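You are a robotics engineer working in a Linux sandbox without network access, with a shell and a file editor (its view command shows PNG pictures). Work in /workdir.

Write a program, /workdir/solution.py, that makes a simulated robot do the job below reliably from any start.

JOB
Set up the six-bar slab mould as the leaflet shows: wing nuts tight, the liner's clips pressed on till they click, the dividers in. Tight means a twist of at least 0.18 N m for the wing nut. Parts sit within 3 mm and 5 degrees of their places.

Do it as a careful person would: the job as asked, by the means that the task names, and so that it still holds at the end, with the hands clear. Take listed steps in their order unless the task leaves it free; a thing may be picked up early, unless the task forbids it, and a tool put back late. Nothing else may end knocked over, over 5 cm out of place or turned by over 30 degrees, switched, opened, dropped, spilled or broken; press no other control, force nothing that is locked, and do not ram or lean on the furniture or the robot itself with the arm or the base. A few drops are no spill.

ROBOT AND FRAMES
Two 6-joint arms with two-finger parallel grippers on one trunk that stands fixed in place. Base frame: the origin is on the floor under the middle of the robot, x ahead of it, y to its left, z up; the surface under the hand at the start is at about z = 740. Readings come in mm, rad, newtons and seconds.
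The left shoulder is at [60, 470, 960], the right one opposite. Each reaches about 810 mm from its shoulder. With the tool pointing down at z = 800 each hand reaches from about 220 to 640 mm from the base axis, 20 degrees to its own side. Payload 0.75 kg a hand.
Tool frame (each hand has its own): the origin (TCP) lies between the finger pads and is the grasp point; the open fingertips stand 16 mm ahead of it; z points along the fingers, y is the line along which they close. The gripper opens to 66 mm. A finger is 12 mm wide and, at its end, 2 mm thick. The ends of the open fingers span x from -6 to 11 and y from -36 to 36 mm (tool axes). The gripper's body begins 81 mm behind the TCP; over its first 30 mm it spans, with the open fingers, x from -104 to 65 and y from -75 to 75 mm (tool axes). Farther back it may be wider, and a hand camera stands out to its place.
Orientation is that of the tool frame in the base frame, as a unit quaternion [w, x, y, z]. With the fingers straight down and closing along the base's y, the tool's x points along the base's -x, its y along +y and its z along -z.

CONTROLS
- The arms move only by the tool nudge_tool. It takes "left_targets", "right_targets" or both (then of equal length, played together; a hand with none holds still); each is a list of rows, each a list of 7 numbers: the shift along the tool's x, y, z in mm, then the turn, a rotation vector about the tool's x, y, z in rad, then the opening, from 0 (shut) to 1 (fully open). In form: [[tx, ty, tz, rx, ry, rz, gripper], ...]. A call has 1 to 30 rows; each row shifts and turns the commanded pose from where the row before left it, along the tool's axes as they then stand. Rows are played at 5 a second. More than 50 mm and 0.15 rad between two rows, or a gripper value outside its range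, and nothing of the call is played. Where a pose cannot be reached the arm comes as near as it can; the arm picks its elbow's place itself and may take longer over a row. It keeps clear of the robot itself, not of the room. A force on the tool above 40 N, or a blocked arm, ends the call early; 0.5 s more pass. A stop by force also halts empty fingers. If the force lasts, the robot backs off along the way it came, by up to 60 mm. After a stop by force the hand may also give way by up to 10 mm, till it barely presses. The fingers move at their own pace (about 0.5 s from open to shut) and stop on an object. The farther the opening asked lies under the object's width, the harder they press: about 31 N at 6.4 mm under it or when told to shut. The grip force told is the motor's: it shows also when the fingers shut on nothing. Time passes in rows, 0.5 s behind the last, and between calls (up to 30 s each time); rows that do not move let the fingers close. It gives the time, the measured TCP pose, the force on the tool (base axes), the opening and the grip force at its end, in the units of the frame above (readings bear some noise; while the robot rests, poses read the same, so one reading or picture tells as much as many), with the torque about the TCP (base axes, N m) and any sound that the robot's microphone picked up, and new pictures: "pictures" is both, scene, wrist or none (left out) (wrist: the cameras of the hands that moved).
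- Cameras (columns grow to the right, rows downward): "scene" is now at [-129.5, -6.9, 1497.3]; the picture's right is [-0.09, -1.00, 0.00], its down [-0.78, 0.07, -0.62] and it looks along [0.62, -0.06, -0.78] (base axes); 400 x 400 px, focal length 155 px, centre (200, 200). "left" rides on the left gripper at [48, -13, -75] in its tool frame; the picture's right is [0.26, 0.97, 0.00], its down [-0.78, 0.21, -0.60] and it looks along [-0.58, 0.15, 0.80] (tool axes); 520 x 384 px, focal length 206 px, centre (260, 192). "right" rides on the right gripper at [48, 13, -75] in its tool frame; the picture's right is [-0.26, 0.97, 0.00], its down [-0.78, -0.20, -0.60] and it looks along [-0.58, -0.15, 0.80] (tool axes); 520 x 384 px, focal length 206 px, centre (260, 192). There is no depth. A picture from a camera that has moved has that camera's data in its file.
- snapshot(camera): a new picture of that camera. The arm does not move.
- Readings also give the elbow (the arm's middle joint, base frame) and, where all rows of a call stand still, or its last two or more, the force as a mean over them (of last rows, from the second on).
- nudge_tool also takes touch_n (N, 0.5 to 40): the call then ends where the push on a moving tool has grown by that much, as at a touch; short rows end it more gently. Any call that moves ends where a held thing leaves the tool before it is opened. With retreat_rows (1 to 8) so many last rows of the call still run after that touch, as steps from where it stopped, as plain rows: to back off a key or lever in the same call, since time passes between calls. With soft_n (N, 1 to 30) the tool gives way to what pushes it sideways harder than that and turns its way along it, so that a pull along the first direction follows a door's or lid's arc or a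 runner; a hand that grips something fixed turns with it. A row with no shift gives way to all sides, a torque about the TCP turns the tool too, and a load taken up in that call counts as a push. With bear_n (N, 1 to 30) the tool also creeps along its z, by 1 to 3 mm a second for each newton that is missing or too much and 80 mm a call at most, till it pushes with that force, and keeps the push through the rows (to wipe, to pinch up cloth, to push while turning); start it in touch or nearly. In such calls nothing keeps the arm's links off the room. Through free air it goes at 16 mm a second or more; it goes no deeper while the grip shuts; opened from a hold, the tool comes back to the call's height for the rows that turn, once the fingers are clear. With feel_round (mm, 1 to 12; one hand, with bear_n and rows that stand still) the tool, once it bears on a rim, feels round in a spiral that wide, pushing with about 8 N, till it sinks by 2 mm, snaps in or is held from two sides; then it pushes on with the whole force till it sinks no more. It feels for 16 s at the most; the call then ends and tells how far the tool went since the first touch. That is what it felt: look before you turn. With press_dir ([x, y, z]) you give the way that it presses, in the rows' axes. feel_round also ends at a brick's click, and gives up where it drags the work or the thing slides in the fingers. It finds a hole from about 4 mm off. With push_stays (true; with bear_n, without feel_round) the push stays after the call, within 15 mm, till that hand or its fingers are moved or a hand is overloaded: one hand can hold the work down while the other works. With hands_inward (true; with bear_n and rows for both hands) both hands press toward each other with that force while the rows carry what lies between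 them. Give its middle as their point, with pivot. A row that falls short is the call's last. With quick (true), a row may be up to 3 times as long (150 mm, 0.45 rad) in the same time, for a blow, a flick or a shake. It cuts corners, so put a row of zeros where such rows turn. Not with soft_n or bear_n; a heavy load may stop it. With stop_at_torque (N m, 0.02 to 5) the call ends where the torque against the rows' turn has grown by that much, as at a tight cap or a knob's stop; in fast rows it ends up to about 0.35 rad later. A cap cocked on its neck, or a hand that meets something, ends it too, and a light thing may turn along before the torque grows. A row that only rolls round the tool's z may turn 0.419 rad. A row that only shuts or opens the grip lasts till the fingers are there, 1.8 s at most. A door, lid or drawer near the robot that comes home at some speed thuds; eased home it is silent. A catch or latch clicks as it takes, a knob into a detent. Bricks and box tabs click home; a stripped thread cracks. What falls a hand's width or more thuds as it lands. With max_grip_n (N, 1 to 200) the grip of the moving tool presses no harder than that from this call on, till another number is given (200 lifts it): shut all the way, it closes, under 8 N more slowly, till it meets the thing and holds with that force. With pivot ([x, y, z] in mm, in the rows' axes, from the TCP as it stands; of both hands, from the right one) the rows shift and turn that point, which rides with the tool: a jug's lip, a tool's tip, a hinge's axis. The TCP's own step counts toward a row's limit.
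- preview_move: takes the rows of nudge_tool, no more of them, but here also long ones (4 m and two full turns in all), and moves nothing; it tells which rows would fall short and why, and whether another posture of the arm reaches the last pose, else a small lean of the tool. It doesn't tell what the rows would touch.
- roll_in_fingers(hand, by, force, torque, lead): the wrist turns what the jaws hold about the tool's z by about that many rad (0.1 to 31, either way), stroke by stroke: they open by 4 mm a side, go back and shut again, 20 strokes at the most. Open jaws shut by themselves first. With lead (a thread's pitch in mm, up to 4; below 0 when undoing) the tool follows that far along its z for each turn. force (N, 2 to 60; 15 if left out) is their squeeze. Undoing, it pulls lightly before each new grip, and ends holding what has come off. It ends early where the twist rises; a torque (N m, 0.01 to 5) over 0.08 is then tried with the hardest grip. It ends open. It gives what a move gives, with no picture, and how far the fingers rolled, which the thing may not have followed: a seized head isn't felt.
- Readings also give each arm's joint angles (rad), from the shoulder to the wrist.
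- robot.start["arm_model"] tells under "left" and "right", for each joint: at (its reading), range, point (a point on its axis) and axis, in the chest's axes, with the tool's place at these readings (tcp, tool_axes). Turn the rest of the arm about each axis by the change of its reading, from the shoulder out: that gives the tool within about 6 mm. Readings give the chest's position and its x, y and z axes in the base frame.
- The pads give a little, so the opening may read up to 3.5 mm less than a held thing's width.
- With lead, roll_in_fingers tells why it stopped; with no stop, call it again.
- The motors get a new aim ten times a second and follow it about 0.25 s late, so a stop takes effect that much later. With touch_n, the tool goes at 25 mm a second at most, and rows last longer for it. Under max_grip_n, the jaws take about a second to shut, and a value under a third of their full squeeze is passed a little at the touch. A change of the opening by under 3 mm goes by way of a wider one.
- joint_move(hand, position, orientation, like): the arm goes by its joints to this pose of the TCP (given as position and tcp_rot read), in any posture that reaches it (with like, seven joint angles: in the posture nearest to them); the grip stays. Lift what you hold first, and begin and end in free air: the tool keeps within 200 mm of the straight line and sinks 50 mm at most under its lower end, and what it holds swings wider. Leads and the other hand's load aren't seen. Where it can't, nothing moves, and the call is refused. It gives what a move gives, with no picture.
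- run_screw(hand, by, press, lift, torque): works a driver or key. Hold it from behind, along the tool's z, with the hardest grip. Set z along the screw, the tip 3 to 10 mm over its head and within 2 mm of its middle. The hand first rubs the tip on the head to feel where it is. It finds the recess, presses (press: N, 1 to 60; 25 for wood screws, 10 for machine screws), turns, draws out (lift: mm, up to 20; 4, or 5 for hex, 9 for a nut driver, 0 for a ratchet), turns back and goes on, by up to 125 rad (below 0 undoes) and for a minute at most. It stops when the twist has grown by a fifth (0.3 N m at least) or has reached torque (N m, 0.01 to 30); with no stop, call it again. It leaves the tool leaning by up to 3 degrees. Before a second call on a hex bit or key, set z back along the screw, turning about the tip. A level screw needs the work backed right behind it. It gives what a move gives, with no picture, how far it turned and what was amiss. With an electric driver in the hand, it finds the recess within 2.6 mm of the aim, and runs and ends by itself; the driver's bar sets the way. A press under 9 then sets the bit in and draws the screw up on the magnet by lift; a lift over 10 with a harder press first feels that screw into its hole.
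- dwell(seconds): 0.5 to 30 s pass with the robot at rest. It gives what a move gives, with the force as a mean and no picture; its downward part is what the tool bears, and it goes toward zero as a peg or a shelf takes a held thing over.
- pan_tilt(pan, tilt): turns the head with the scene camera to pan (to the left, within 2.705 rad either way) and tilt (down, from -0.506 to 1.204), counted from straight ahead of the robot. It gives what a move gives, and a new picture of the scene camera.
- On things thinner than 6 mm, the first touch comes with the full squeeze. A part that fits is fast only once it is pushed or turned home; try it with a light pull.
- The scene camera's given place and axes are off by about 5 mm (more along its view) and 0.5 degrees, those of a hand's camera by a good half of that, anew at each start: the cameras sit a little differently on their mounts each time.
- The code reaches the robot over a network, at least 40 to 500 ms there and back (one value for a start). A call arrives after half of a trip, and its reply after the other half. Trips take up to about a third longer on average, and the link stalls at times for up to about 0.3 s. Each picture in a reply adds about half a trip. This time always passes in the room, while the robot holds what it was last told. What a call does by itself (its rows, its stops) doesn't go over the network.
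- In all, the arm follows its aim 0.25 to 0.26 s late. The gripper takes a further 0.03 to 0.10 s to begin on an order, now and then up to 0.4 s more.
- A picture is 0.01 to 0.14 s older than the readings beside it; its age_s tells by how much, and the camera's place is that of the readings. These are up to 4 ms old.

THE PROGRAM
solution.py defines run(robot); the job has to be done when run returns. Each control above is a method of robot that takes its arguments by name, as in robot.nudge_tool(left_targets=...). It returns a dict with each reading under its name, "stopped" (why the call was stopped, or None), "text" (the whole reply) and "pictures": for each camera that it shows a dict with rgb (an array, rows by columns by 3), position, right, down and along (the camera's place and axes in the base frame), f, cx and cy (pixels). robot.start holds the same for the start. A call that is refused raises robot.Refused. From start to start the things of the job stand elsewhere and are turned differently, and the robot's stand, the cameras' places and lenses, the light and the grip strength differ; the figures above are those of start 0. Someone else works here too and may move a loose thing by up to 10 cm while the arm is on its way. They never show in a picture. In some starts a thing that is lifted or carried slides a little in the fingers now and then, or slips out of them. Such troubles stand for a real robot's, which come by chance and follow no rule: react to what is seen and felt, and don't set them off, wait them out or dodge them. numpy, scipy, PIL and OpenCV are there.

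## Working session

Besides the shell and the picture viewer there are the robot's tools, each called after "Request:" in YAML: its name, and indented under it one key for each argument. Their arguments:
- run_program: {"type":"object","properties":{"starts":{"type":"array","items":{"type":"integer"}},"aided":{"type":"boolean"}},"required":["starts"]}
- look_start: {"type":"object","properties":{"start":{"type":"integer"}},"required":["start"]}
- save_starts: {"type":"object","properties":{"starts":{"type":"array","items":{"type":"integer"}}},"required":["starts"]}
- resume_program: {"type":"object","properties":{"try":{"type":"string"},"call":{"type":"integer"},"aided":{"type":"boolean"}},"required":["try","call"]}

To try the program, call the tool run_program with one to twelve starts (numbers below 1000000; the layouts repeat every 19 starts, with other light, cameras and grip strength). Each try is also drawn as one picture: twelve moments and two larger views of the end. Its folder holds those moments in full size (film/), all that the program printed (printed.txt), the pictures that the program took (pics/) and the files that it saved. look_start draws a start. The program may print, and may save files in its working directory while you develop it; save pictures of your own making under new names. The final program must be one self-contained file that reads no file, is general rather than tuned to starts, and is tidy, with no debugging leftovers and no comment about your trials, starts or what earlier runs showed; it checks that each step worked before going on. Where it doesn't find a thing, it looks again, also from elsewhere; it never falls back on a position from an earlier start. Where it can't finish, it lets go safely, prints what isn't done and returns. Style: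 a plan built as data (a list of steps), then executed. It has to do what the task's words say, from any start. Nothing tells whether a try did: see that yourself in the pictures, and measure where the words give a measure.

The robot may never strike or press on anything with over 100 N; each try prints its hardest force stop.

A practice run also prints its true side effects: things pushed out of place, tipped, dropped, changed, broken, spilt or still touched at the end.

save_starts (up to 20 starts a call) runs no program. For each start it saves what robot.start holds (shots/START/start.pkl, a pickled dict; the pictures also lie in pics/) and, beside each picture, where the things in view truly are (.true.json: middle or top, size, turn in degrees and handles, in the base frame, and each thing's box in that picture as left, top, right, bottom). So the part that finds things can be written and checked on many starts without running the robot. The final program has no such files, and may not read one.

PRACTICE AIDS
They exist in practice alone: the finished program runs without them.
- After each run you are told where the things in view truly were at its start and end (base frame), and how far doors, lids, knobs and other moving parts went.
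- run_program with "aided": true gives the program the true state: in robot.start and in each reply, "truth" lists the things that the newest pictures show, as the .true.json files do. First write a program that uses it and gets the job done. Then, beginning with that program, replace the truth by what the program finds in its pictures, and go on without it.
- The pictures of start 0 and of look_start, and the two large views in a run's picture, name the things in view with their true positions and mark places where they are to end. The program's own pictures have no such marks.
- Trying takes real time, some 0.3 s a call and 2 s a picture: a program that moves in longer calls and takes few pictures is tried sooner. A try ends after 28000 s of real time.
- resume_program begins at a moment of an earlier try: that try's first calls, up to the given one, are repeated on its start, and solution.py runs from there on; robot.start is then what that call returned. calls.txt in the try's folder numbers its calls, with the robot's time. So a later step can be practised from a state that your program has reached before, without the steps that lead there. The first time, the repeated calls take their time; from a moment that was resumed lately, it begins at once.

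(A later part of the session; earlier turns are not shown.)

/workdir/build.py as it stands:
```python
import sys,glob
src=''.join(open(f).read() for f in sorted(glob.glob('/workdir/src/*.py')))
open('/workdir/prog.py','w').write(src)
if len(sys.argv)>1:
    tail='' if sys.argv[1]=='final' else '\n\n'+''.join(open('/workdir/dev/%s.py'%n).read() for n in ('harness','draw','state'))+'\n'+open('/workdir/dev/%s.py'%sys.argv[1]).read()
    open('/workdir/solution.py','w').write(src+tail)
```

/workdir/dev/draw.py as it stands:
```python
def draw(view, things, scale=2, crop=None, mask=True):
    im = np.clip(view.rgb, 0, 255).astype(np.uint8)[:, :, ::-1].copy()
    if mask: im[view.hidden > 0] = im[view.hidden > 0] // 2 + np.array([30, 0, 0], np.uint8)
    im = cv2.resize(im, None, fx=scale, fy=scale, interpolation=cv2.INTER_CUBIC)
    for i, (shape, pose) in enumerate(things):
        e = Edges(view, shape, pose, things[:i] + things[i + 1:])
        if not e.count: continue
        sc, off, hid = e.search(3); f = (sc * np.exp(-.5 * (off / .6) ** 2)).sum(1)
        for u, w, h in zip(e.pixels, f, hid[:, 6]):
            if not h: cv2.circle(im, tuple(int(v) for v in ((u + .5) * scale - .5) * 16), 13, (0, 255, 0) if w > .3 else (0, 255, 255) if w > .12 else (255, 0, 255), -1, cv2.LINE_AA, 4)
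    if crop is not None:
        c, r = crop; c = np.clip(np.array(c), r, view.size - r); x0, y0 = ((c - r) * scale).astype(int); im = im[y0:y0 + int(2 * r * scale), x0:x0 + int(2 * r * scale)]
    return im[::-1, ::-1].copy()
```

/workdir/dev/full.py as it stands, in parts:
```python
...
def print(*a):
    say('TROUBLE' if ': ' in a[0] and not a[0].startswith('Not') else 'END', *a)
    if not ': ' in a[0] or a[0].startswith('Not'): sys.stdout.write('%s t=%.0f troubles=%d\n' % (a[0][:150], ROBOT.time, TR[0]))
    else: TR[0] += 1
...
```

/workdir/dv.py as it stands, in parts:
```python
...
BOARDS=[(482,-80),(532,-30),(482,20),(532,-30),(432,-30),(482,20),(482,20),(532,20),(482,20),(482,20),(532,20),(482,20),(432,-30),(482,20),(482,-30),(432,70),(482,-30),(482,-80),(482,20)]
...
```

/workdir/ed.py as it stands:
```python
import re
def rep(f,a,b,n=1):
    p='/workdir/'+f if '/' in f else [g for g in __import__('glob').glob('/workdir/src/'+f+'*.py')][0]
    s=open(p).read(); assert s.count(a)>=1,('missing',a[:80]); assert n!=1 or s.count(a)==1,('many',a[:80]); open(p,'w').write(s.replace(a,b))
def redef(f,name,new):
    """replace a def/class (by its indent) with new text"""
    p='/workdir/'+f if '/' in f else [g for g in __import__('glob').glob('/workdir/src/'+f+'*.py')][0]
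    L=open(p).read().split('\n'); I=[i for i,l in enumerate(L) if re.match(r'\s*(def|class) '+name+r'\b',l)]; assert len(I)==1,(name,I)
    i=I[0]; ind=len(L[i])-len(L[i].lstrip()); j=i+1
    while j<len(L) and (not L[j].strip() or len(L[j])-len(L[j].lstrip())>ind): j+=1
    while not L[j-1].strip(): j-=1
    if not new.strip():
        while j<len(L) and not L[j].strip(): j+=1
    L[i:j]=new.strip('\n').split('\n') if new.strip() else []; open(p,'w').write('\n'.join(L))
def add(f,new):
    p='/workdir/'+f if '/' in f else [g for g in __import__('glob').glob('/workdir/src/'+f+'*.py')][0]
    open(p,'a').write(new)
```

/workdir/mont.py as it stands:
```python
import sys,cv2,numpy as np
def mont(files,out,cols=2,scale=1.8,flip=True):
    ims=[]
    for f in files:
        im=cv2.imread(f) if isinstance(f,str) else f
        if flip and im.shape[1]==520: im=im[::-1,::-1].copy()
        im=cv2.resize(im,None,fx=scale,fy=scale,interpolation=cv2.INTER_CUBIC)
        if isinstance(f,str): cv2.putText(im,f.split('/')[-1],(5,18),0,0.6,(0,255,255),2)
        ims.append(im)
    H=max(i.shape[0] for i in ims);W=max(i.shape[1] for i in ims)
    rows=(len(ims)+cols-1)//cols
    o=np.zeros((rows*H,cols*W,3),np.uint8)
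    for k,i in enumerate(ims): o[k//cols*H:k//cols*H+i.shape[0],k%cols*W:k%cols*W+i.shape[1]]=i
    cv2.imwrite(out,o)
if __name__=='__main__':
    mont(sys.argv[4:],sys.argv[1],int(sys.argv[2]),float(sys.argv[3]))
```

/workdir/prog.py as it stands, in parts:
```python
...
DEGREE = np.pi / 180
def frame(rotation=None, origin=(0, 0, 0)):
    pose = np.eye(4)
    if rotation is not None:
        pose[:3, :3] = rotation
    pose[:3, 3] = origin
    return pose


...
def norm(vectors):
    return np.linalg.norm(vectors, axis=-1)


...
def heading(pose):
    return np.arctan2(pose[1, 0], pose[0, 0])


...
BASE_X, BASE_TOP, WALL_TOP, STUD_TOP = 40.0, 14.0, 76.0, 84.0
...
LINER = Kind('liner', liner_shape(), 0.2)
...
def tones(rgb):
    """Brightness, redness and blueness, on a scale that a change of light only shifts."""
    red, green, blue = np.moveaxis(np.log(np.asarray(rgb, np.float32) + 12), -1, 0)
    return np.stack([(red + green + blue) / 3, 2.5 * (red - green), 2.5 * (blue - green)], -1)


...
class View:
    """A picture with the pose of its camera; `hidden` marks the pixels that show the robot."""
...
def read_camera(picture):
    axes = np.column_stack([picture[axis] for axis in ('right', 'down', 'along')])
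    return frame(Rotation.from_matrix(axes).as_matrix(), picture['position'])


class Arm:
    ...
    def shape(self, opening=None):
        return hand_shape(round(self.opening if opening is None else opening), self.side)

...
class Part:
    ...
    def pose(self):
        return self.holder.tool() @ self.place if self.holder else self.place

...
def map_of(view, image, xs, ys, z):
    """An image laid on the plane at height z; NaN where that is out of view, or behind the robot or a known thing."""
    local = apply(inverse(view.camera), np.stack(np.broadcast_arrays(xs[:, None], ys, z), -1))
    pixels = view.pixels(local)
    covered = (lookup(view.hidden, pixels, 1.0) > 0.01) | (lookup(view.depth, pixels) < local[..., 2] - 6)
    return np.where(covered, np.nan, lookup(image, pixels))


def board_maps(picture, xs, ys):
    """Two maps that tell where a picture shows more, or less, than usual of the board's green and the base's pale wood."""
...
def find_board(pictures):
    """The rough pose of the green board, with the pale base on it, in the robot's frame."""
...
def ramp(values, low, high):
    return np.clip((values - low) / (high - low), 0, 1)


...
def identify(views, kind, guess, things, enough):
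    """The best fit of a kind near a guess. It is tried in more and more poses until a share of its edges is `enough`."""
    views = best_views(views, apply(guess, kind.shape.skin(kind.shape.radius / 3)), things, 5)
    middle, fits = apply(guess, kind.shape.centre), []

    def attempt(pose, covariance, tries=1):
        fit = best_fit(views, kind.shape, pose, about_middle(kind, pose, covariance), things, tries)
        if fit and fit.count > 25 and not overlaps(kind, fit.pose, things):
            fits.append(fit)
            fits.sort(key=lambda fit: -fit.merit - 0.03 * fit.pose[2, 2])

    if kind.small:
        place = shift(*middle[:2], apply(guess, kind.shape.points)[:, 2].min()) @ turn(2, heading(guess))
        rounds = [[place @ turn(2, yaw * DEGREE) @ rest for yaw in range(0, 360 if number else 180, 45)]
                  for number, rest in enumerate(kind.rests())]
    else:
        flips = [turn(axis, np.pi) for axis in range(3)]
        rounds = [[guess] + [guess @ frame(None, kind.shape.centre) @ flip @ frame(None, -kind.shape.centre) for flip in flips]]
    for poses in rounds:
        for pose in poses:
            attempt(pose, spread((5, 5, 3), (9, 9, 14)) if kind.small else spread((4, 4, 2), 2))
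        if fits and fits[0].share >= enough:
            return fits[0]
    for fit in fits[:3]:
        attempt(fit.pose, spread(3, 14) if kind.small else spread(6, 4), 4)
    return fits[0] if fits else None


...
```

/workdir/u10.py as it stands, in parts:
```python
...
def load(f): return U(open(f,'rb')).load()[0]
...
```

```bash
cd /workdir && grep -h 'found liner\|board \[' runs/044_start*/log.txt; grep -n 'found liner' runs/04[0-3]_start*/log.txt; diff src_043/g_find.py src/g_find.py | head -220
```

```text
  [5 8s] board [-10. 4.]
  [29 80s] found liner 96.6 [ 102.3 -371.6 30.7] 179.4
  [5 6s] board [14. 4.]
  [29 74s] found liner 97.9 [ 147.2 -372.4 30.1] 179.5
  [5 7s] board [-8. 76.]
  [32 80s] board [4. 4.]
  [56 146s] found liner 90.3 [ 145.6 -350.4 30.3] 179.3
  [5 7s] board [-106. 76.]
  [32 88s] board [-2. 4.]
  [56 154s] found liner 89.8 [ 77.2 -322.3 30.3] 179.7
runs/040_start10/log.txt:5:  [24 70s] found liner 87.6 [ 64.8 -335.4 30.9] 0.0
runs/040_start18/log.txt:5:  [24 78s] found liner 81.0 [ 108.1 -340.3 30.1] 0.4
runs/041_start20/log.txt:6:  [24 65s] found liner 88.9 [ 139.2 -358.4 30.4] 0.4
runs/041_start20/log.txt:361:  [574 1147s] found liner 89.7 [ 126.5 -365.2 30.6] 0.2
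runs/041_start34/log.txt:6:  [24 72s] found liner 78.6 [ 93.1 -387.5 30.7] 0.5
runs/042_start22/log.txt:6:  [24 71s] found liner 88.8 [ 85.9 -385.4 30.5] 0.4
runs/042_start37/log.txt:6:  [24 75s] found liner 82.7 [ 108. -340.2 30. ] 0.2
runs/043_start38/log.txt:6:  [24 75s] found liner 84.6 [ 102.2 -371.5 30.9] 0.5
runs/043_start38/log.txt:242:  [549 1775s] found liner 69.0 [41.7 3.2 59.4] 9.2
runs/043_start38/log.txt:251:  [572 1832s] found liner 72.4 [39.5 9.9 58.8] 8.8
runs/043_start45/log.txt:26:  [226 692s] found liner 82.9 [ 142.8 -429. 29. ] 0.2
18,19c18,19
< def find_board(picture):
<     """The rough pose of the green board, with the pale base on it, from the scene camera."""
---
> def board_maps(picture, xs, ys):
>     """Two maps that tell where a picture shows more, or less, than usual of the board's green and the base's pale wood."""
21c21
<     view.hidden[view.rgb.max(2) < 45] = 1
---
>     view.hidden[view.rgb.max(2) < 55] = 1
23a24,29
>     maps = [map_of(view, image.astype(np.float32), xs, ys, 749 + z) for image, z in ((green, 0), (pale, BASE_TOP))]
>     return [np.nan_to_num(image - np.percentile(np.r_[0, image[np.isfinite(image)]], (30, 97)).mean()) for image in maps]
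> 
> 
> def find_board(pictures):
>     """The rough pose of the green board, with the pale base on it, in the robot's frame."""
25c31
<     green, pale = (map_of(view, image.astype(np.float32), xs, ys, 749 + z) for image, z in ((green, 0), (pale, BASE_TOP)))
---
>     green, pale = np.sum([board_maps(picture, xs, ys) for picture in pictures], 0, np.float32)
34,35c40
<             level = np.nanmean(np.nanpercentile(image, (30, 97)))
<             score = score + cv2.matchTemplate(np.nan_to_num(image - level).astype(np.float32), rim, cv2.TM_CCORR)
---
>             score = score + cv2.matchTemplate(image, rim, cv2.TM_CCORR)
70a76,96
> def shown(view, material):
>     """For each pixel, from 0 to 1, whether it has the colour of wood, of a divider or of the liner's rim."""
>     warmth = view.tones[..., 1] - view.tones[..., 2]
>     if material == 'wood':
>         return ramp(warmth, 0.45, 0.85) * (0.3 + 0.7 * ramp(view.tones[..., 0] - np.median(view.tones[..., 0]), -0.35, 0))
>     if material == 'blue':
>         return ramp(-warmth, 0.3, 0.7)
>     return ramp(cv2.morphologyEx(view.tones[..., 0], cv2.MORPH_TOPHAT, np.ones((11, 11))), 0.04, 0.25) * ramp(-warmth, -0.6, -0.35)
> 
> 
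> def new_edges(view, kind, things):
>     """For each pixel, from 0 to 1, whether a sharp edge in the colour of a kind shows; NaN where known things have edges."""
>     depth, behind, faces_up = view.backdrop(things)
>     other_face, farther, contrast = (cv2.morphologyEx(image.astype(np.float32), cv2.MORPH_GRADIENT, np.ones((3, 3)))
>                                      for image in (2 * behind + faces_up, depth, view.tones))
>     busy = grown((other_face > 0) | (farther > 25) | (behind == MATERIALS.index('wood')) & faces_up, 2)
>     sharp = ramp(norm(contrast) - cv2.blur(norm(contrast), (13, 13)), 0.05, 0.16) * ~busy * (view.hidden == 0)
>     sharp *= grown(shown(view, kind.material) > 0.2, 3) if kind.lying else 1
>     return np.where(busy, np.nan, cv2.dilate(sharp, np.ones((3, 3))))
> 
> 
75,82c101,103
<     warmth, material = view.tones[..., 1] - view.tones[..., 2], MATERIALS[kind.shape.materials[0]]
<     if material == 'wood':
<         shown = ramp(warmth, 0.45, 0.85) * (0.3 + 0.7 * ramp(view.tones[..., 0] - np.median(view.tones[..., 0]), -0.35, 0))
<     elif material == 'blue':
<         shown = ramp(-warmth, 0.3, 0.7)
<     elif material == 'white':
<         rims = cv2.morphologyEx(view.tones[..., 0], cv2.MORPH_TOPHAT, np.ones((11, 11)))
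<         shown = ramp(rims, 0.04, 0.25) * ramp(-warmth, -0.6, -0.35)
---
>     if kind.small:
>         warmth = view.tones[..., 1] - view.tones[..., 2]
>         likely = ramp(strangeness(view, behind, faces_up), 0.08, 0.3) * ramp(-np.abs(warmth - 0.1), -0.9, -0.6)
84,86c105,107
<         shown = ramp(strangeness(view, behind, faces_up), 0.08, 0.3) * ramp(-np.abs(warmth - 0.1), -0.9, -0.6)
<     alike = grown(np.isin(behind, [MATERIALS.index(name) for name in LOOK_ALIKE[material]]), 3)
<     return np.where(alike, np.nan, cv2.dilate(shown.astype(np.float32), np.ones((2, 2)))).astype(np.float32)
---
>         likely = shown(view, kind.material)
>     alike = grown(np.isin(behind, [MATERIALS.index(name) for name in LOOK_ALIKE[kind.material]]), 3)
>     return np.where(alike, np.nan, cv2.dilate(likely.astype(np.float32), np.ones((2, 2)))).astype(np.float32)
141,156c162,193
< def tumbled(views, clues, kind, xs, ys):
<     """Poses of any slant that a large part may have in an area: drawn at random, and bred where the views agree."""
<     cell, shape = 4.0, kind.shape
<     xs, ys, zs = (np.arange(low, high, cell, dtype=np.float32) for low, high in (xs, ys, (TABLE, 150)))
<     space = np.stack([agreement(views, clues, xs, ys, z) for z in zs], -1)
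<     space[leaflet_height(xs[:, None], ys) > 30] = 0
<     corner, points = np.array([xs[0], ys[0], zs[0]]), shape.skin(shape.radius / 5) - shape.centre
<     blobs = ndimage.gaussian_filter(space, 3)
<     for _ in range(3):
<         peak = corner + cell * np.array(np.unravel_index(blobs.argmax(), blobs.shape))
<         poses, brood = frame(None, peak)[None], 12000
<         for size in (None, 10, 7, 5, 3, 2):
<             steps = np.tile(np.eye(4), (len(poses), brood, 1, 1))
<             turns = RANDOM.standard_normal((steps.size // 16, 3)) * (size / np.array([30, 80, 80]) if size else 3)
<             steps[..., :3, :3] = Rotation.from_rotvec(turns).as_matrix().reshape(-1, brood, 3, 3)
<             steps[..., :3, 3] = RANDOM.standard_normal((len(poses), brood, 3)) * (size or shape.radius / 4)
---
> def on_line(point, way):
>     return frame(Rotation.align_vectors([way], [X])[0].as_matrix(), point)
> 
> 
> def layings(shape):
>     """Poses in which one of the long edges of a shape's box runs along the x axis, through the origin."""
>     edges = [edge[::s] for edge in block(*zip(shape.low, shape.high), 'room').edges for s in BOTH if norm(edge[1] - edge[0]) > 100]
>     places = [on_line(start + share * (end - start), unit(end - start)) for start, end in edges for share in np.linspace(0.1, 0.9, 17)]
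>     return (turn(0, np.arange(0, 360, 10) * DEGREE)[:, None] @ inverse(np.array(places))).reshape(-1, 4, 4)
> 
> 
> def tumbled(views, kind, things, xs, ys):
>     """Poses of any slant that a large part may have in an area: laid along lines in space on which the views show edges."""
>     cell, shape, clues = 3.0, kind.shape, [new_edges(view, kind, things) for view in views]
>     xs, ys, zs = (np.arange(low, high, cell, dtype=np.float32) for low, high in (xs, ys, (TABLE, 160)))
>     space = np.stack([np.nansum([map_of(view, clue, xs, ys, z) - 0.3 for view, clue in zip(views, clues)], 0) for z in zs], -1)
>     space = np.sqrt(np.maximum(space, 0)) * (leaflet_height(xs[:, None], ys) < 30)[..., None]
>     corner, dots = np.array([xs[0], ys[0], zs[0]]), shape.dots[::len(shape.dots) // 90]
> 
>     def support(points):
>         return ndimage.map_coordinates(space, ((points - corner) / cell).T, order=1).mean(0)
> 
>     peaks = corner + cell * np.column_stack(np.unravel_index(np.argpartition(-space, 2000, None)[:2000], space.shape))
>     starts, ends = peaks[RANDOM.integers(2000, size=(2, 60000))]
>     ways = unit(ends - starts)
>     worth = support(starts[:, None] + ways[:, None] * np.arange(0, 90, 7)[:, None]) * (norm(ends - starts) > 20)
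>     for _ in range(6):
>         start, way = starts[worth.argmax()], ways[worth.argmax()]
>         poses = on_line(start + 42 * way, way) @ layings(shape)
>         for size in (4, 3, 2, 1):
>             poses = poses[np.argsort(-support(apply(poses, dots)))[:30]]
>             steps = np.array([from_vector(step) for step in RANDOM.standard_normal((30, 6)) * size / np.repeat((1, 70), 3)])
158,161c195,196
<             merit = ndimage.map_coordinates(space, ((apply(poses, points) - corner) / cell).T, order=1).mean(0)
<             poses, brood = poses[np.argsort(-merit)[:50]], 40
<         yield poses[0] @ frame(None, -shape.centre)
<         blobs[np.ix_(np.abs(xs - peak[0]) < 30, np.abs(ys - peak[1]) < 30)] *= 0.7
---
>         yield poses[support(apply(poses, dots)).argmax()]
>         worth[(norm(np.cross(starts - start, way)) < 16) & (np.abs(ways @ way) > 0.95)] = 0
214c249
<         flips = [turn(axis, np.pi) for axis in range(3)] if kind.lying else []
---
>         flips = [turn(axis, np.pi) for axis in range(3)]
230c265
<     for guess in chain(hints, likely, () if kind.small else tumbled(views, clues, kind, *area)):
---
>     for guess in chain(hints, likely, () if kind.small else tumbled(views, kind, things, *area)):
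263c298
<         if min(arm.sightings for arm in self.world.arms) < 3:
---
>         if min(arm.sightings for arm in self.world.arms) < 10:
```

```bash
cd /workdir && cat dv.py w4.py fb.py vv.py; cat dev/state.py | head -5
```

```text
"""dev helpers for offline work"""
from prog import *
import os, prog, pickle, time, glob, sys
from mont import mont
np.set_printoptions(precision=2, suppress=True, linewidth=220)
BOARDS=[(482,-80),(532,-30),(482,20),(532,-30),(432,-30),(482,20),(482,20),(532,20),(482,20),(482,20),(532,20),(482,20),(432,-30),(482,20),(482,-30),(432,70),(482,-30),(482,-80),(482,20)]
exec(open('/workdir/dev/draw.py').read())
KINDS={'long wall':LONG_WALL,'end wall':END_WALL,'small liner':LINER,'long divider':LONG_DIVIDER,'short divider':SHORT_DIVIDER,'wing nut':NUT,'liner clip':CLIP}
def surveylog(s): return pickle.load(open(glob.glob(f'/workdir/runs/01[56]_start{s}/log.pkl')[0],'rb'))
def truths(s):
    try: return pickle.load(open('/workdir/truth.pkl','rb'))[s]
    except Exception: pass
    start,log,_=surveylog(s); T={}
    for r in [start]+[r for _,_,r in log]:
        for t in r.get('truth') or []:
            T[(t['name'],*np.round(np.array(t['centre'])/6))]=t
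    out=[]
    for t in T.values():
        t=dict(t); t['c']=np.array(t['centre'])-[*BOARDS[s],749]
        if not any(o['name']==t['name'] and norm(o['c']-t['c'])<5 for o in out): out.append(t)
    return out
def truepose(t): k=KINDS[t['name']]; return frame(None,t['c'])@turn(2,t['yaw']*DEGREE)@frame(None,-k.shape.centre)
def replay(s,each=None):
    start,log,aims=surveylog(s)
    w=World(start,find_board(start['pictures']['scene'])); w.add(BASE, shift(BASE_X), spread((0.7, 0.7, 0.05), (0.02, 0.02, 0.3))); V=[]
    if each: each(w)
    for name,kw,r in log:
        w.read(r)
        for a in w.arms:
            if a.name in (r.get('pictures') or {}):
                v=w.absorb(a,r['pictures'][a.name]); v.arm=a; v.joints=a.joints; v.raw=r['pictures'][a.name]['rgb']; V.append(v)
    return w,V
def mkview(raw,cam,f,tint,hid,name=None):
    v=View(dict(rgb=raw,f=f,cx=raw.shape[1]/2,cy=raw.shape[0]/2),cam); v.tones-=tint.astype(np.float32); v.hidden=np.unpackbits(hid).reshape(v.hidden.shape).astype(np.float32); v.name=name; return v
def views(s): return [mkview(*x) for x in pickle.load(open('/workdir/vs/%d.pkl'%s,'rb'))]
from dv import *
for s in eval(sys.argv[1]):
    V=views(s); things=[(BOARD.shape,np.eye(4)),(BASE.shape,shift(BASE_X))]; print('==',s)
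    for name in ('long wall','end wall','small liner','long divider','short divider','liner clip','wing nut'):
        k=KINDS[name]; T=[t for t in truths(s) if t['name']==name]; t0=time.time(); out=[]
        for f in find(V,k,things,WORK_AREA,len(T)):
            c=apply(f.pose,k.shape.centre); t=min(T,key=lambda t:norm(t['c']-c)); d=norm((t['c']-c)); m=360 if k is LONG_WALL else 180
            y=(heading(f.pose)/DEGREE-t['yaw']+m/2)%m-m/2; r=np.degrees(np.arccos(f.pose[2,2]))
            if k is LONG_WALL and r>170: y=(y+360)%360-180
            if 'wall' in name and r>170: r=180-r
            if len(sys.argv)>2 or d>2.5 or abs(y)>3 or abs(r-t['tilt'])>5: out.append('%.2f '%f.share+('d%.0f y%+.0f r%.0f/%.0f'%(d,y,r,t['tilt']) if d<30 else 'X(%d,%d)'%(c[0],c[1])))
            things.append((k.shape,f.pose))
        n=sum(x[0] is k.shape for x in things)
        if out or n!=len(T) or time.time()-t0>8: print(' %-8s %3.0fs'%(name[:8],time.time()-t0),n,' | '.join(out))
from dv import *
import json
from PIL import Image
def pic(p):
    j=json.load(open(p[:-4]+'.json')); j['rgb']=np.array(Image.open(p).convert('RGB')); return j
for d in sorted(glob.glob('runs/04[0-9]_start*'))+sorted(glob.glob('runs/01[56]_start*')):
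    s=int(d.split('start')[1]); P=sorted(glob.glob(d+'/pics/*.png')); out=[]
    if not P: continue
    for sel in (P[2:3],P[:3],P[:23]):
        b=find_board([pic(p) for p in sel]); out.append(np.r_[b[:2,3]-BOARDS[s%19],heading(b)/DEGREE])
    print(d,*out)
"""offline access to the views of a run"""
from dv import *
from PIL import Image
import json
KL=[BOARD, BASE, EMPTY_NEST, LONG_WALL, END_WALL, NUT, LINER, CLIP, LONG_DIVIDER, SHORT_DIVIDER]
def records(run):
    d=glob.glob('/workdir/runs/%s*'%run)[0]; f=open(d+'/views.pkl','rb'); R=[]
    try:
        while 1: R.append(pickle.load(f))
    except EOFError: pass
    P=sorted(glob.glob(d+'/pics/*.png'),key=lambda p:int(os.path.basename(p).split('_')[0])); P=[p for p in P if 'scene' not in p and int(os.path.basename(p).split('_')[0])>0]
    assert len(P)>=len(R),(len(P),len(R))
    return [r+(p,) for r,p in zip(R,P)]
def mk(r):
    call,name,cam,f,tint,hid,parts,tool,op,p=r
    v=View(dict(rgb=np.array(Image.open(p).convert('RGB')),f=f,cx=260,cy=192),cam); v.tones-=tint; v.hidden=np.unpackbits(hid)[:384*520].reshape(384,520).astype(np.float32)
    return v,[(KL[k],T,h,g) for k,T,h,g in parts]
def at(R,call): return min(R,key=lambda r:abs(r[0]-call))
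def crop(v,things,pt,rad,scale,gamma=1):
    c=v.project(pt[None])[0]; old=v.rgb; v.rgb=255*(old/255)**gamma; im=draw(v,things,scale,(c,rad),mask=False); raw=draw(v,[],scale,(c,rad),mask=False); v.rgb=old; return raw,im
def records(run):
    d=glob.glob('/workdir/runs/%s*'%run)[0]; f=open(d+'/views.pkl','rb'); R=[]
    try:
        while 1: R.append(pickle.load(f))
    except EOFError: pass
    P=sorted(glob.glob(d+'/pics/*.png'),key=lambda p:int(os.path.basename(p).split('_')[0])); P=[p for p in P if 'scene' not in p and int(os.path.basename(p).split('_')[0])>0]
    out=[];i=0
    for r in R:
        o=cv2.imread(d+'/o/%03d_%s.jpg'%(r[0],r[1]),cv2.IMREAD_REDUCED_GRAYSCALE_8)[::-1,::-1].astype(float)
        c=[(np.abs(cv2.resize(cv2.imread(P[j],0),o.shape[::-1],interpolation=cv2.INTER_AREA)-o).mean()+.3*(j-i),j) for j in range(i,min(i+(1 if len(P)-i==len(R)-len(out) else 3),len(P)))]
        i=min(c)[1]; out.append(r+(P[i],)); i+=1
    return out
import io, hashlib
KINDLIST = [BOARD, BASE, EMPTY_NEST, LONG_WALL, END_WALL, NUT, LINER, CLIP, LONG_DIVIDER, SHORT_DIVIDER]
CLASSES = dict(World=World, Arm=Arm, Part=Part, Grasp=Grasp)
class P(pickle.Pickler):
    def persistent_id(s, o):
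```

```bash
cd /workdir && ls runs/044_start49/pics | head -8; python3 - <<'E'
import cv2,glob,numpy as np
ims=[]
for s in (45,49):
    P=[p for p in sorted(glob.glob(f'runs/044_start{s}/pics/*scene.png'))][:2]
    ims.append(np.hstack([cv2.resize(cv2.imread(p)[100:320,40:360],None,fx=2.4,fy=2.4,interpolation=cv2.INTER_CUBIC) for p in P]))
cv2.imwrite('v/m.png',np.vstack(ims))
E
```

```text
000_left.json
000_left.png
000_right.json
000_right.png
000_scene.json
000_scene.png
006_scene.json
006_scene.png
```

View /workdir/v/m.png

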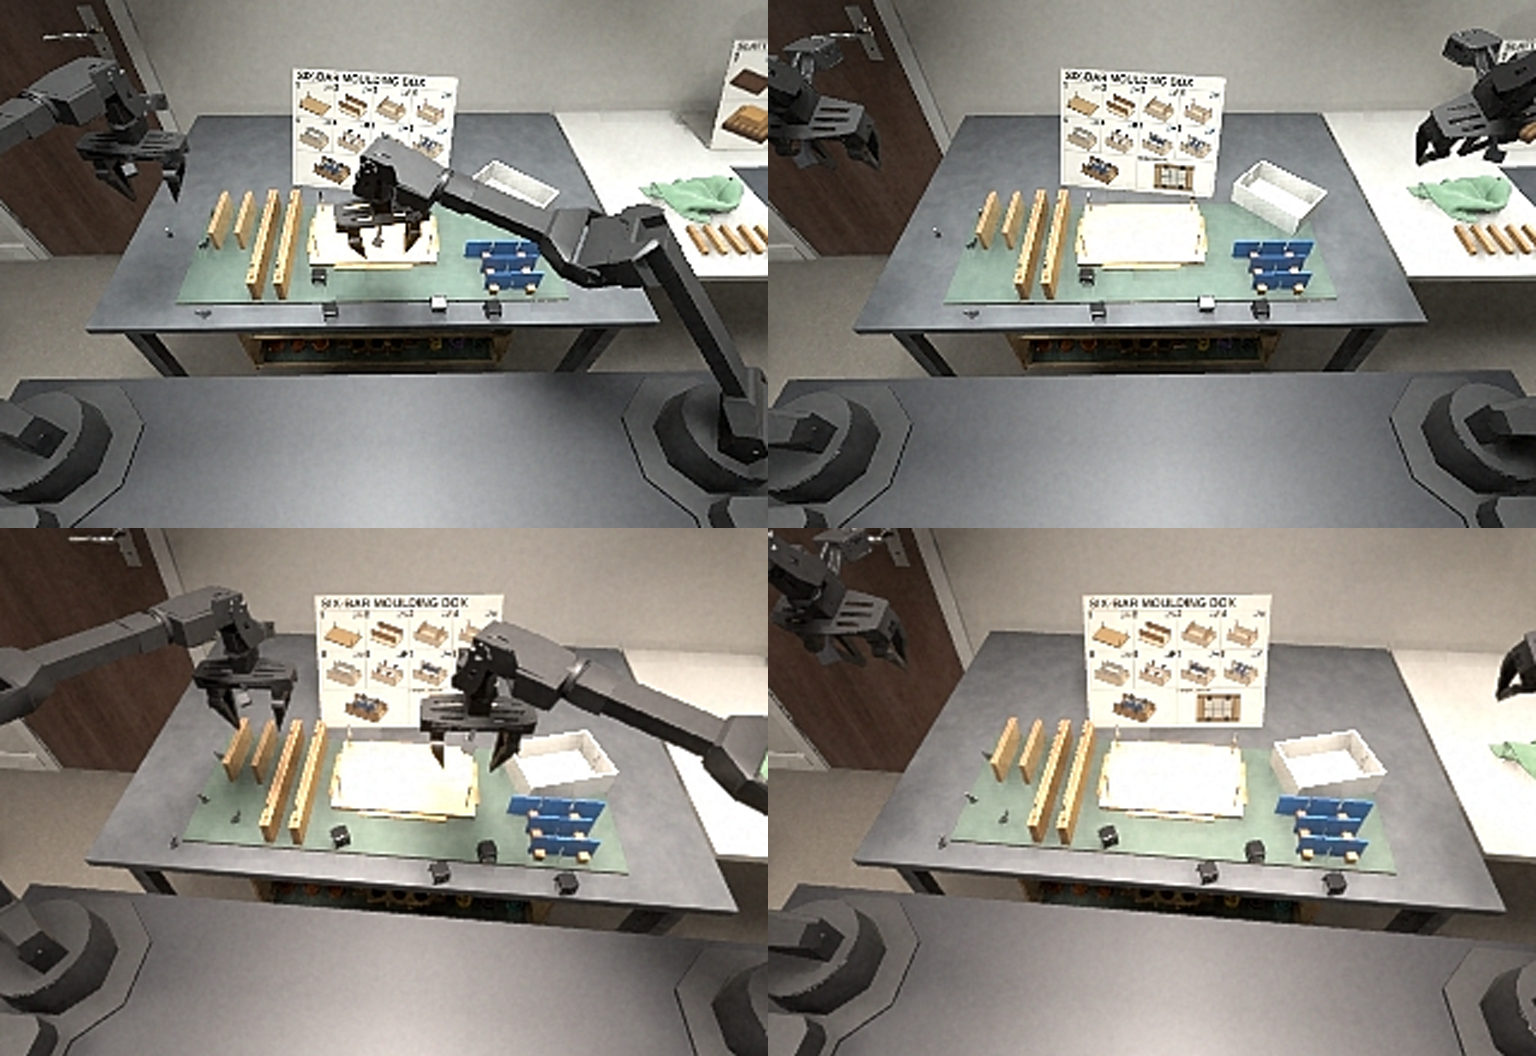

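Request:
save_starts:
  starts: [100,101,102,103,104,105,106,107,108,109,110,111,112,113,114,115,116,117,118,119]

```text
shots/100: start.pkl, pics/000_scene.true.json, pics/000_right.true.json, pics/000_left.true.json
shots/101: start.pkl, pics/000_scene.true.json, pics/000_right.true.json, pics/000_left.true.json
shots/102: start.pkl, pics/000_scene.true.json, pics/000_right.true.json, pics/000_left.true.json
shots/103: start.pkl, pics/000_scene.true.json, pics/000_right.true.json, pics/000_left.true.json
shots/104: start.pkl, pics/000_scene.true.json, pics/000_right.true.json, pics/000_left.true.json
shots/105: start.pkl, pics/000_scene.true.json, pics/000_right.true.json, pics/000_left.true.json
shots/106: start.pkl, pics/000_scene.true.json, pics/000_right.true.json, pics/000_left.true.json
shots/107: start.pkl, pics/000_scene.true.json, pics/000_right.true.json, pics/000_left.true.json
shots/108: start.pkl, pics/000_scene.true.json, pics/000_right.true.json, pics/000_left.true.json
shots/109: start.pkl, pics/000_scene.true.json, pics/000_right.true.json, pics/000_left.true.json
shots/110: start.pkl, pics/000_scene.true.json, pics/000_right.true.json, pics/000_left.true.json
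shots/111: start.pkl, pics/000_scene.true.json, pics/000_right.true.json, pics/000_left.true.json
shots/112: start.pkl, pics/000_scene.true.json, pics/000_right.true.json, pics/000_left.true.json
shots/113: start.pkl, pics/000_scene.true.json, pics/000_right.true.json, pics/000_left.true.json
shots/114: start.pkl, pics/000_scene.true.json, pics/000_right.true.json, pics/000_left.true.json
shots/115: start.pkl, pics/000_scene.true.json, pics/000_right.true.json, pics/000_left.true.json
shots/116: start.pkl, pics/000_scene.true.json, pics/000_right.true.json, pics/000_left.true.json
shots/117: start.pkl, pics/000_scene.true.json, pics/000_right.true.json, pics/000_left.true.json
shots/118: start.pkl, pics/000_scene.true.json, pics/000_right.true.json, pics/000_left.true.json
shots/119: start.pkl, pics/000_scene.true.json, pics/000_right.true.json, pics/000_left.true.json
```

Request:
save_starts:
  starts: [120,121,122,123,124,125,126,127,128,129,130,131,132,133,134,135,136,137,138,139]

```text
shots/120: start.pkl, pics/000_scene.true.json, pics/000_right.true.json, pics/000_left.true.json
shots/121: start.pkl, pics/000_scene.true.json, pics/000_right.true.json, pics/000_left.true.json
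shots/122: start.pkl, pics/000_scene.true.json, pics/000_right.true.json, pics/000_left.true.json
shots/123: start.pkl, pics/000_scene.true.json, pics/000_right.true.json, pics/000_left.true.json
shots/124: start.pkl, pics/000_scene.true.json, pics/000_right.true.json, pics/000_left.true.json
shots/125: start.pkl, pics/000_scene.true.json, pics/000_right.true.json, pics/000_left.true.json
shots/126: start.pkl, pics/000_scene.true.json, pics/000_right.true.json, pics/000_left.true.json
shots/127: start.pkl, pics/000_scene.true.json, pics/000_right.true.json, pics/000_left.true.json
shots/128: start.pkl, pics/000_scene.true.json, pics/000_right.true.json, pics/000_left.true.json
shots/129: start.pkl, pics/000_scene.true.json, pics/000_right.true.json, pics/000_left.true.json
shots/130: start.pkl, pics/000_scene.true.json, pics/000_right.true.json, pics/000_left.true.json
shots/131: start.pkl, pics/000_scene.true.json, pics/000_right.true.json, pics/000_left.true.json
shots/132: start.pkl, pics/000_scene.true.json, pics/000_right.true.json, pics/000_left.true.json
shots/133: start.pkl, pics/000_scene.true.json, pics/000_right.true.json, pics/000_left.true.json
shots/134: start.pkl, pics/000_scene.true.json, pics/000_right.true.json, pics/000_left.true.json
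shots/135: start.pkl, pics/000_scene.true.json, pics/000_right.true.json, pics/000_left.true.json
shots/136: start.pkl, pics/000_scene.true.json, pics/000_right.true.json, pics/000_left.true.json
shots/137: start.pkl, pics/000_scene.true.json, pics/000_right.true.json, pics/000_left.true.json
shots/138: start.pkl, pics/000_scene.true.json, pics/000_right.true.json, pics/000_left.true.json
shots/139: start.pkl, pics/000_scene.true.json, pics/000_right.true.json, pics/000_left.true.json
```

```bash
cd /workdir; ls shots | tr '\n' ' '
```

```text
0 1 10 100 101 102 103 104 105 106 107 108 109 11 110 111 112 113 114 115 116 117 118 119 12 120 121 122 123 124 125 126 127 128 129 13 130 131 132 133 134 135 136 137 138 139 14 15 16 17 18 2 3 4 5 6 7 8 9 
```

```bash
cd /workdir && export OMP_NUM_THREADS=1 && cat > fb2.py <<'E'
from dv import *
import json
from PIL import Image
def pic(p):
    j=json.load(open(p[:-4]+'.json')); j['rgb']=np.array(Image.open(p).convert('RGB')); return j
S=[(int(d.split('/')[1]),pickle.load(open(d,'rb'))['pictures']['scene']) for d in sorted(glob.glob('shots/*/start.pkl'))]
S+=[(int(p.split('start')[1].split('/')[0]),pic(p)) for p in glob.glob('runs/044*/pics/006_scene.png')]
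def new(picture, xs, ys):
    view = View(picture, read_camera(picture))
    view.hidden[view.rgb.max(2) < 55] = 1
    hues = view.tones - np.median(view.tones[view.tones[..., 0] < 5.3], 0)
    green = ramp(-hues[..., 1], 0.04, 0.2)
    pale = np.maximum(ramp(view.tones[..., 0], 5.15, 5.4), ramp(hues[..., 1] - hues[..., 2], 0.4, 0.8) * ramp(view.tones[..., 0], 4.8, 5.1))
    maps = [map_of(view, image.astype(np.float32), xs, ys, 749 + z) for image, z in ((green, 0), (pale, BASE_TOP))]
    return [np.nan_to_num(image - 0.5) for image in maps]
if __name__=='__main__':
  for name,f in (('old',prog.board_maps),('new',new)):
    prog.board_maps=f; E=[]
    for s,p in S:
        b=prog.find_board([p]); E.append((s,*(b[:2,3]-BOARDS[s%19]),heading(b)/DEGREE))
    E=np.array(E); print(name,[tuple(e.round().astype(int).tolist()) for e in E if norm(e[1:3])>22 or abs(e[3])>2.5],np.median(E[:,1:],0),np.median(np.abs(E[:,1:]),0))
  xs, ys = np.arange(100.0, 900, 4), np.arange(-760.0, 760, 4)
  cv2.imwrite('v/m.png',np.vstack([np.hstack([(m[::-1,::-1]+.5)*255 for _,p in S[i:i+2] for m in new(p,xs,ys)]) for i in range(len(S)-10,len(S),2)]))
E
time python3 fb2.py
```

```text
old [(10, -24, 8, 1), (103, -22, 8, 1), (116, -118, 152, 1), (133, 6, 76, -1), (49, -106, 80, 0), (38, -6, 80, -1), (45, -8, 76, 0)] [-2.  2. -1.] [6. 6. 1.]
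new [(10, -28, 4, 0), (103, -26, 8, 1)] [-6.  2.  0.] [6. 4. 1.][ WARN:0@13.265] global loadsave.cpp:1063 imwrite_ Unsupported depth image for selected encoder is fallbacked to CV_8U.

real	0m13.518s
user	0m12.312s
sys	0m0.798s
```

View /workdir/v/m.png

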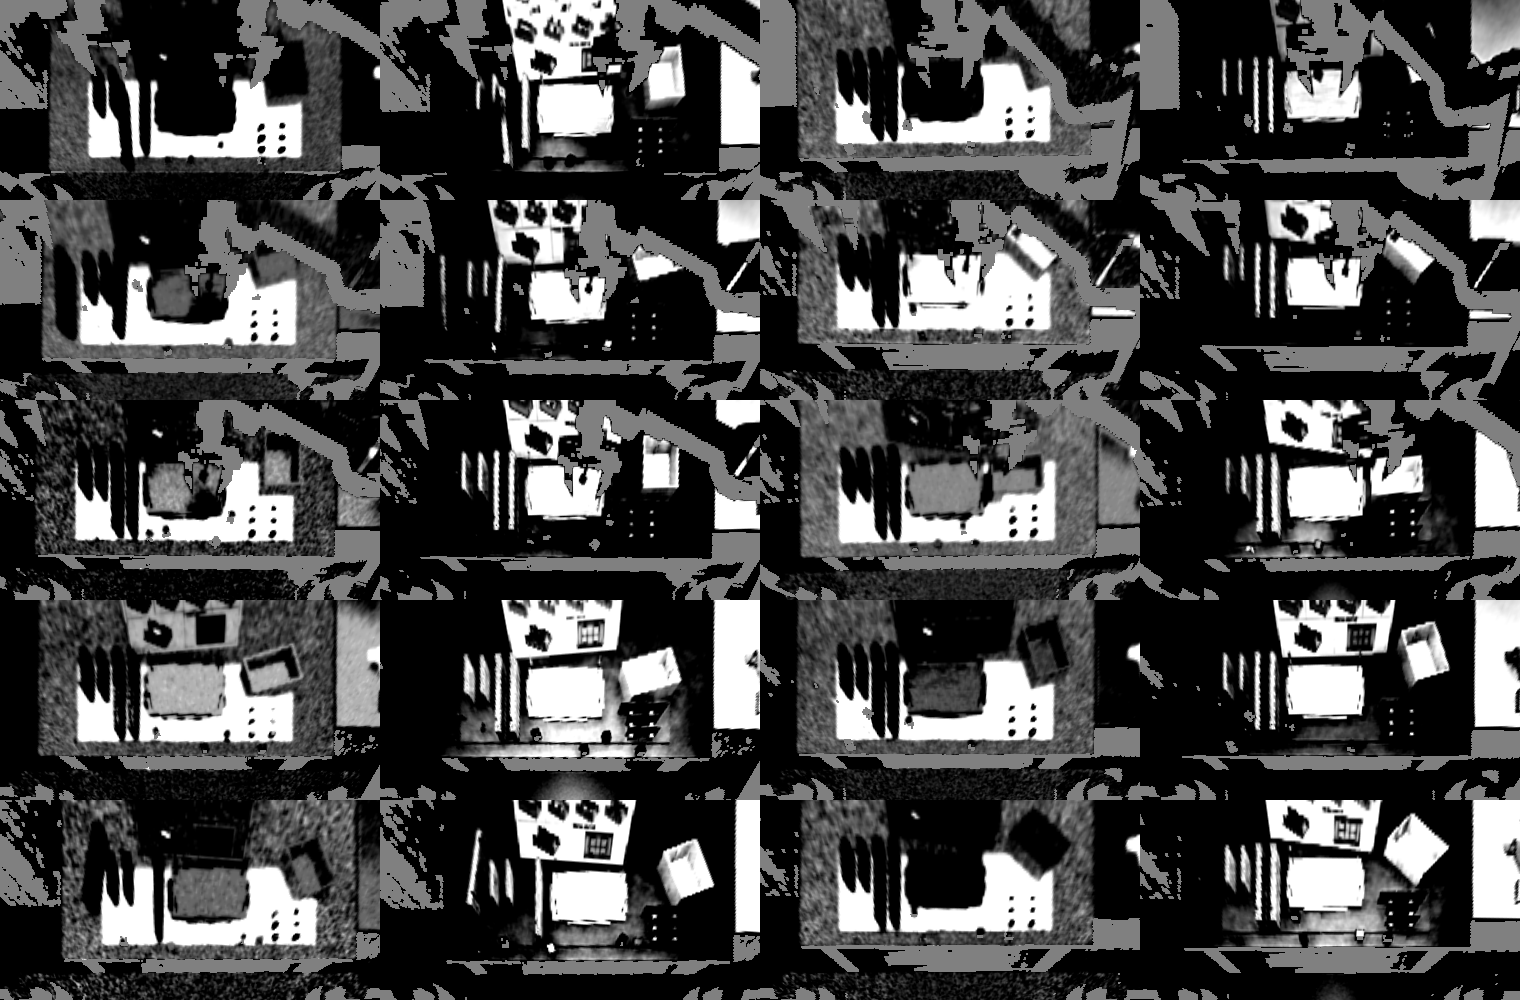

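```bash
cd /workdir && export OMP_NUM_THREADS=1 && python3 - <<'E'
from ed import *
redef('g_','board_maps','''def board_maps(picture, xs, ys):
    """Two maps that are positive where a picture shows the board's green and the base's pale wood, else negative."""
    view = View(picture, read_camera(picture))
    view.hidden[view.rgb.max(2) < 55] = 1
    light, (_, redness, blueness) = view.tones[..., 0], np.moveaxis(view.tones - np.median(view.tones, (0, 1)), -1, 0)
    green = ramp(-redness, 0.06, 0.22)
    pale = np.maximum(ramp(light, 5.15, 5.4), ramp(redness - blueness, 0.4, 0.8) * ramp(light, 4.8, 5.1))
    return [np.nan_to_num(map_of(view, image, xs, ys, 749 + z) - 0.5) for image, z in ((green, 0), (pale, BASE_TOP))]
''')
rep('g_','''        rounds = [[guess] + [guess @ frame(None, kind.shape.centre) @ flip @ frame(None, -kind.shape.centre) for flip in flips]]
''','''        poses = [guess] + [guess @ frame(None, kind.shape.centre) @ flip @ frame(None, -kind.shape.centre) for flip in flips]
        rounds = [[pose for pose in poses if kind is not LINER or pose[2, 2] > -0.5]]  # upside down it has too few edges to tell
''')
E
python3 build.py && python3 - <<'E'
from fb2 import *
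E=[]
for s,p in S:
    b=prog.find_board([p]); E.append((s,*(b[:2,3]-BOARDS[s%19]),heading(b)/DEGREE))
E=np.array(E); print([tuple(e.round().astype(int).tolist()) for e in E if norm(e[1:3])>22 or abs(e[3])>2.5],np.median(E[:,1:],0),np.median(np.abs(E[:,1:]),0))
for d in sorted(glob.glob('runs/04[34]_start*')):
    s=int(d.split('start')[1]); P=sorted(glob.glob(d+'/pics/*.png'))[:24]
    b=find_board([pic(p) for p in P]); print(d,b[:2,3]-BOARDS[s%19])
E
(python3 w4.py "(0,3,7,9)" > o1.txt 2>&1 &) ; python3 - <<'E'
import re,glob
for f in sorted(glob.glob('/workdir/runs/04[2-4]_start*/log.txt')):
    cur=None
    for l in open(f):
        if ' fork ' in l:
            lean=float(l.split()[-1]); 
            if lean>=14: print('\n'+f[14:25],l.strip().split('] ')[1],end=': ')
            cur=lean
        elif cur and cur>=14 and ' roll ' in l:
            v=[float(x) for x in l.split('[')[-1].strip(']\n').split()]
            print('%.0f/%+.0f'%((v[0]**2+v[1]**2)**.5,v[2]),end=' ')
        elif cur and cur>=14 and l.startswith('TROUBLE tig'): print('X',end='')
E
```

```text
[(10, -24, 4, 1), (103, -26, 8, 1)] [-4.  2.  0.] [6. 4. 1.]
runs/043_start38 [-6.  0.]
runs/043_start45 [-8.  0.]
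runs/044_start38 [-6.  0.]
runs/044_start43 [2. 4.]
runs/044_start45 [-4.  0.]
runs/044_start49 [-2.  0.]

042_start22 fork left 32.0: X
042_start22 fork left 32.0: X
042_start22 fork left 32.0: 1/-4 16/-8 X
042_start22 fork left 32.0: X
042_start22 fork left 34.0: X
042_start22 fork right 26.0: 3/-2 2/+1 
042_start37 fork left 14.0: 2/-0 2/+2 1/-3 4/-0 1/+0 2/-4 0/-1 14/-8 X
042_start37 fork left 14.0: 2/-2 5/+4 2/+1 1/-1 6/+6 
042_start37 fork right 20.0: 4/+3 9/+8 X
042_start37 fork right 20.0: 5/+3 3/-3 7/+0 X
042_start37 fork right 20.0: 3/+3 3/-0 5/+2 4/+1 7/+1 11/+8 X
042_start37 fork right 20.0: 4/+1 4/-0 9/+5 12/+7 X
042_start37 fork right 20.0: 3/+1 7/+6 
044_start38 fork left 28.0: 3/+1 11/-2 X
044_start38 fork left 28.0: 1/+1 4/-1 4/-3 13/+8 X
044_start38 fork left 28.0: 2/-2 12/+8 X
044_start38 fork left 28.0: 3/+2 3/+1 10/+6 X
044_start43 fork left 16.0: 0/+6 1/+3 1/+1 1/+0 1/+1 2/+2 1/-1 1/+1 1/+1 1/+0 4/+4 0/-1 4/+5 
044_start43 fork right 20.0: 4/+1 15/-4 X
044_start43 fork right 20.0: 1/-0 1/-0 3/-3 2/-2 2/+3 1/+0 1/-3 3/+1 3/-4 3/-1 1/-2 4/+4 2/-2 5/-1 3/+4 
044_start45 fork left 24.0: 3/-0 14/-7 X
044_start45 fork left 24.0: 3/-3 3/+0 3/+1 3/-3 3/+2 3/-2 1/-2 4/+3 16/+6 X
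044_start45 fork left 24.0: 3/+1 2/+0 2/-2 14/+5 X
044_start45 fork left 24.0: 1/-4 18/+3 X
044_start45 fork right 30.0: 2/-2 1/-1 3/-1 3/+1 X
044_start45 fork right 30.0: 12/+9 X
044_start45 fork right 30.0: 2/-1 1/-1 1/-2 11/+8 X
044_start45 fork right 30.0: 2/+1 2/+2 3/-2 10/+9 X
044_start49 fork left 14.0: 1/-1 3/+4 3/+2 2/-2 4/+6 2/-1 0/-0 2/+2 2/+1 1/-1 1/+1 1/+0 2/+3 2/+0 
044_start49 fork right 22.0: 2/-0 4/+2 1/+1 5/-1 6/+8 2/-2 1/-0 3/+7 6/+6 1/+2 2/+2 3/+5 2/+6 12/+1 X
044_start49 fork right 22.0: 6/-3 3/-0 5/+3 7/+2 7/+2 5/+3 10/-4 X
044_start49 fork right 22.0: 4/-2 10/-2 4/+3 
```

```bash
cd /workdir && ls -t dev | head -20; grep -l 'state_' dev/*.py; cat $(ls -t $(grep -l 'state_.*rb' dev/*.py) | head -1) | head -60; sed -n '300,312p' runs/044_start38/calls.txt | cut -c1-150
```

```text
full.py
harness.py
nuts.py
state.py
x2.py
x3.py
x1.py
survey.py
draw.py
dev/full.py
dev/nuts.py
300 770.2 s nudge_tool
301 771.5 s nudge_tool
302 773.0 s nudge_tool
303 774.4 s nudge_tool
304 776.8 s nudge_tool
305 779.3 s nudge_tool
306 781.2 s nudge_tool
307 782.9 s nudge_tool
308 787.2 s nudge_tool
309 791.3 s nudge_tool
310 792.8 s nudge_tool
311 794.3 s nudge_tool
312 797.4 s nudge_tool
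```

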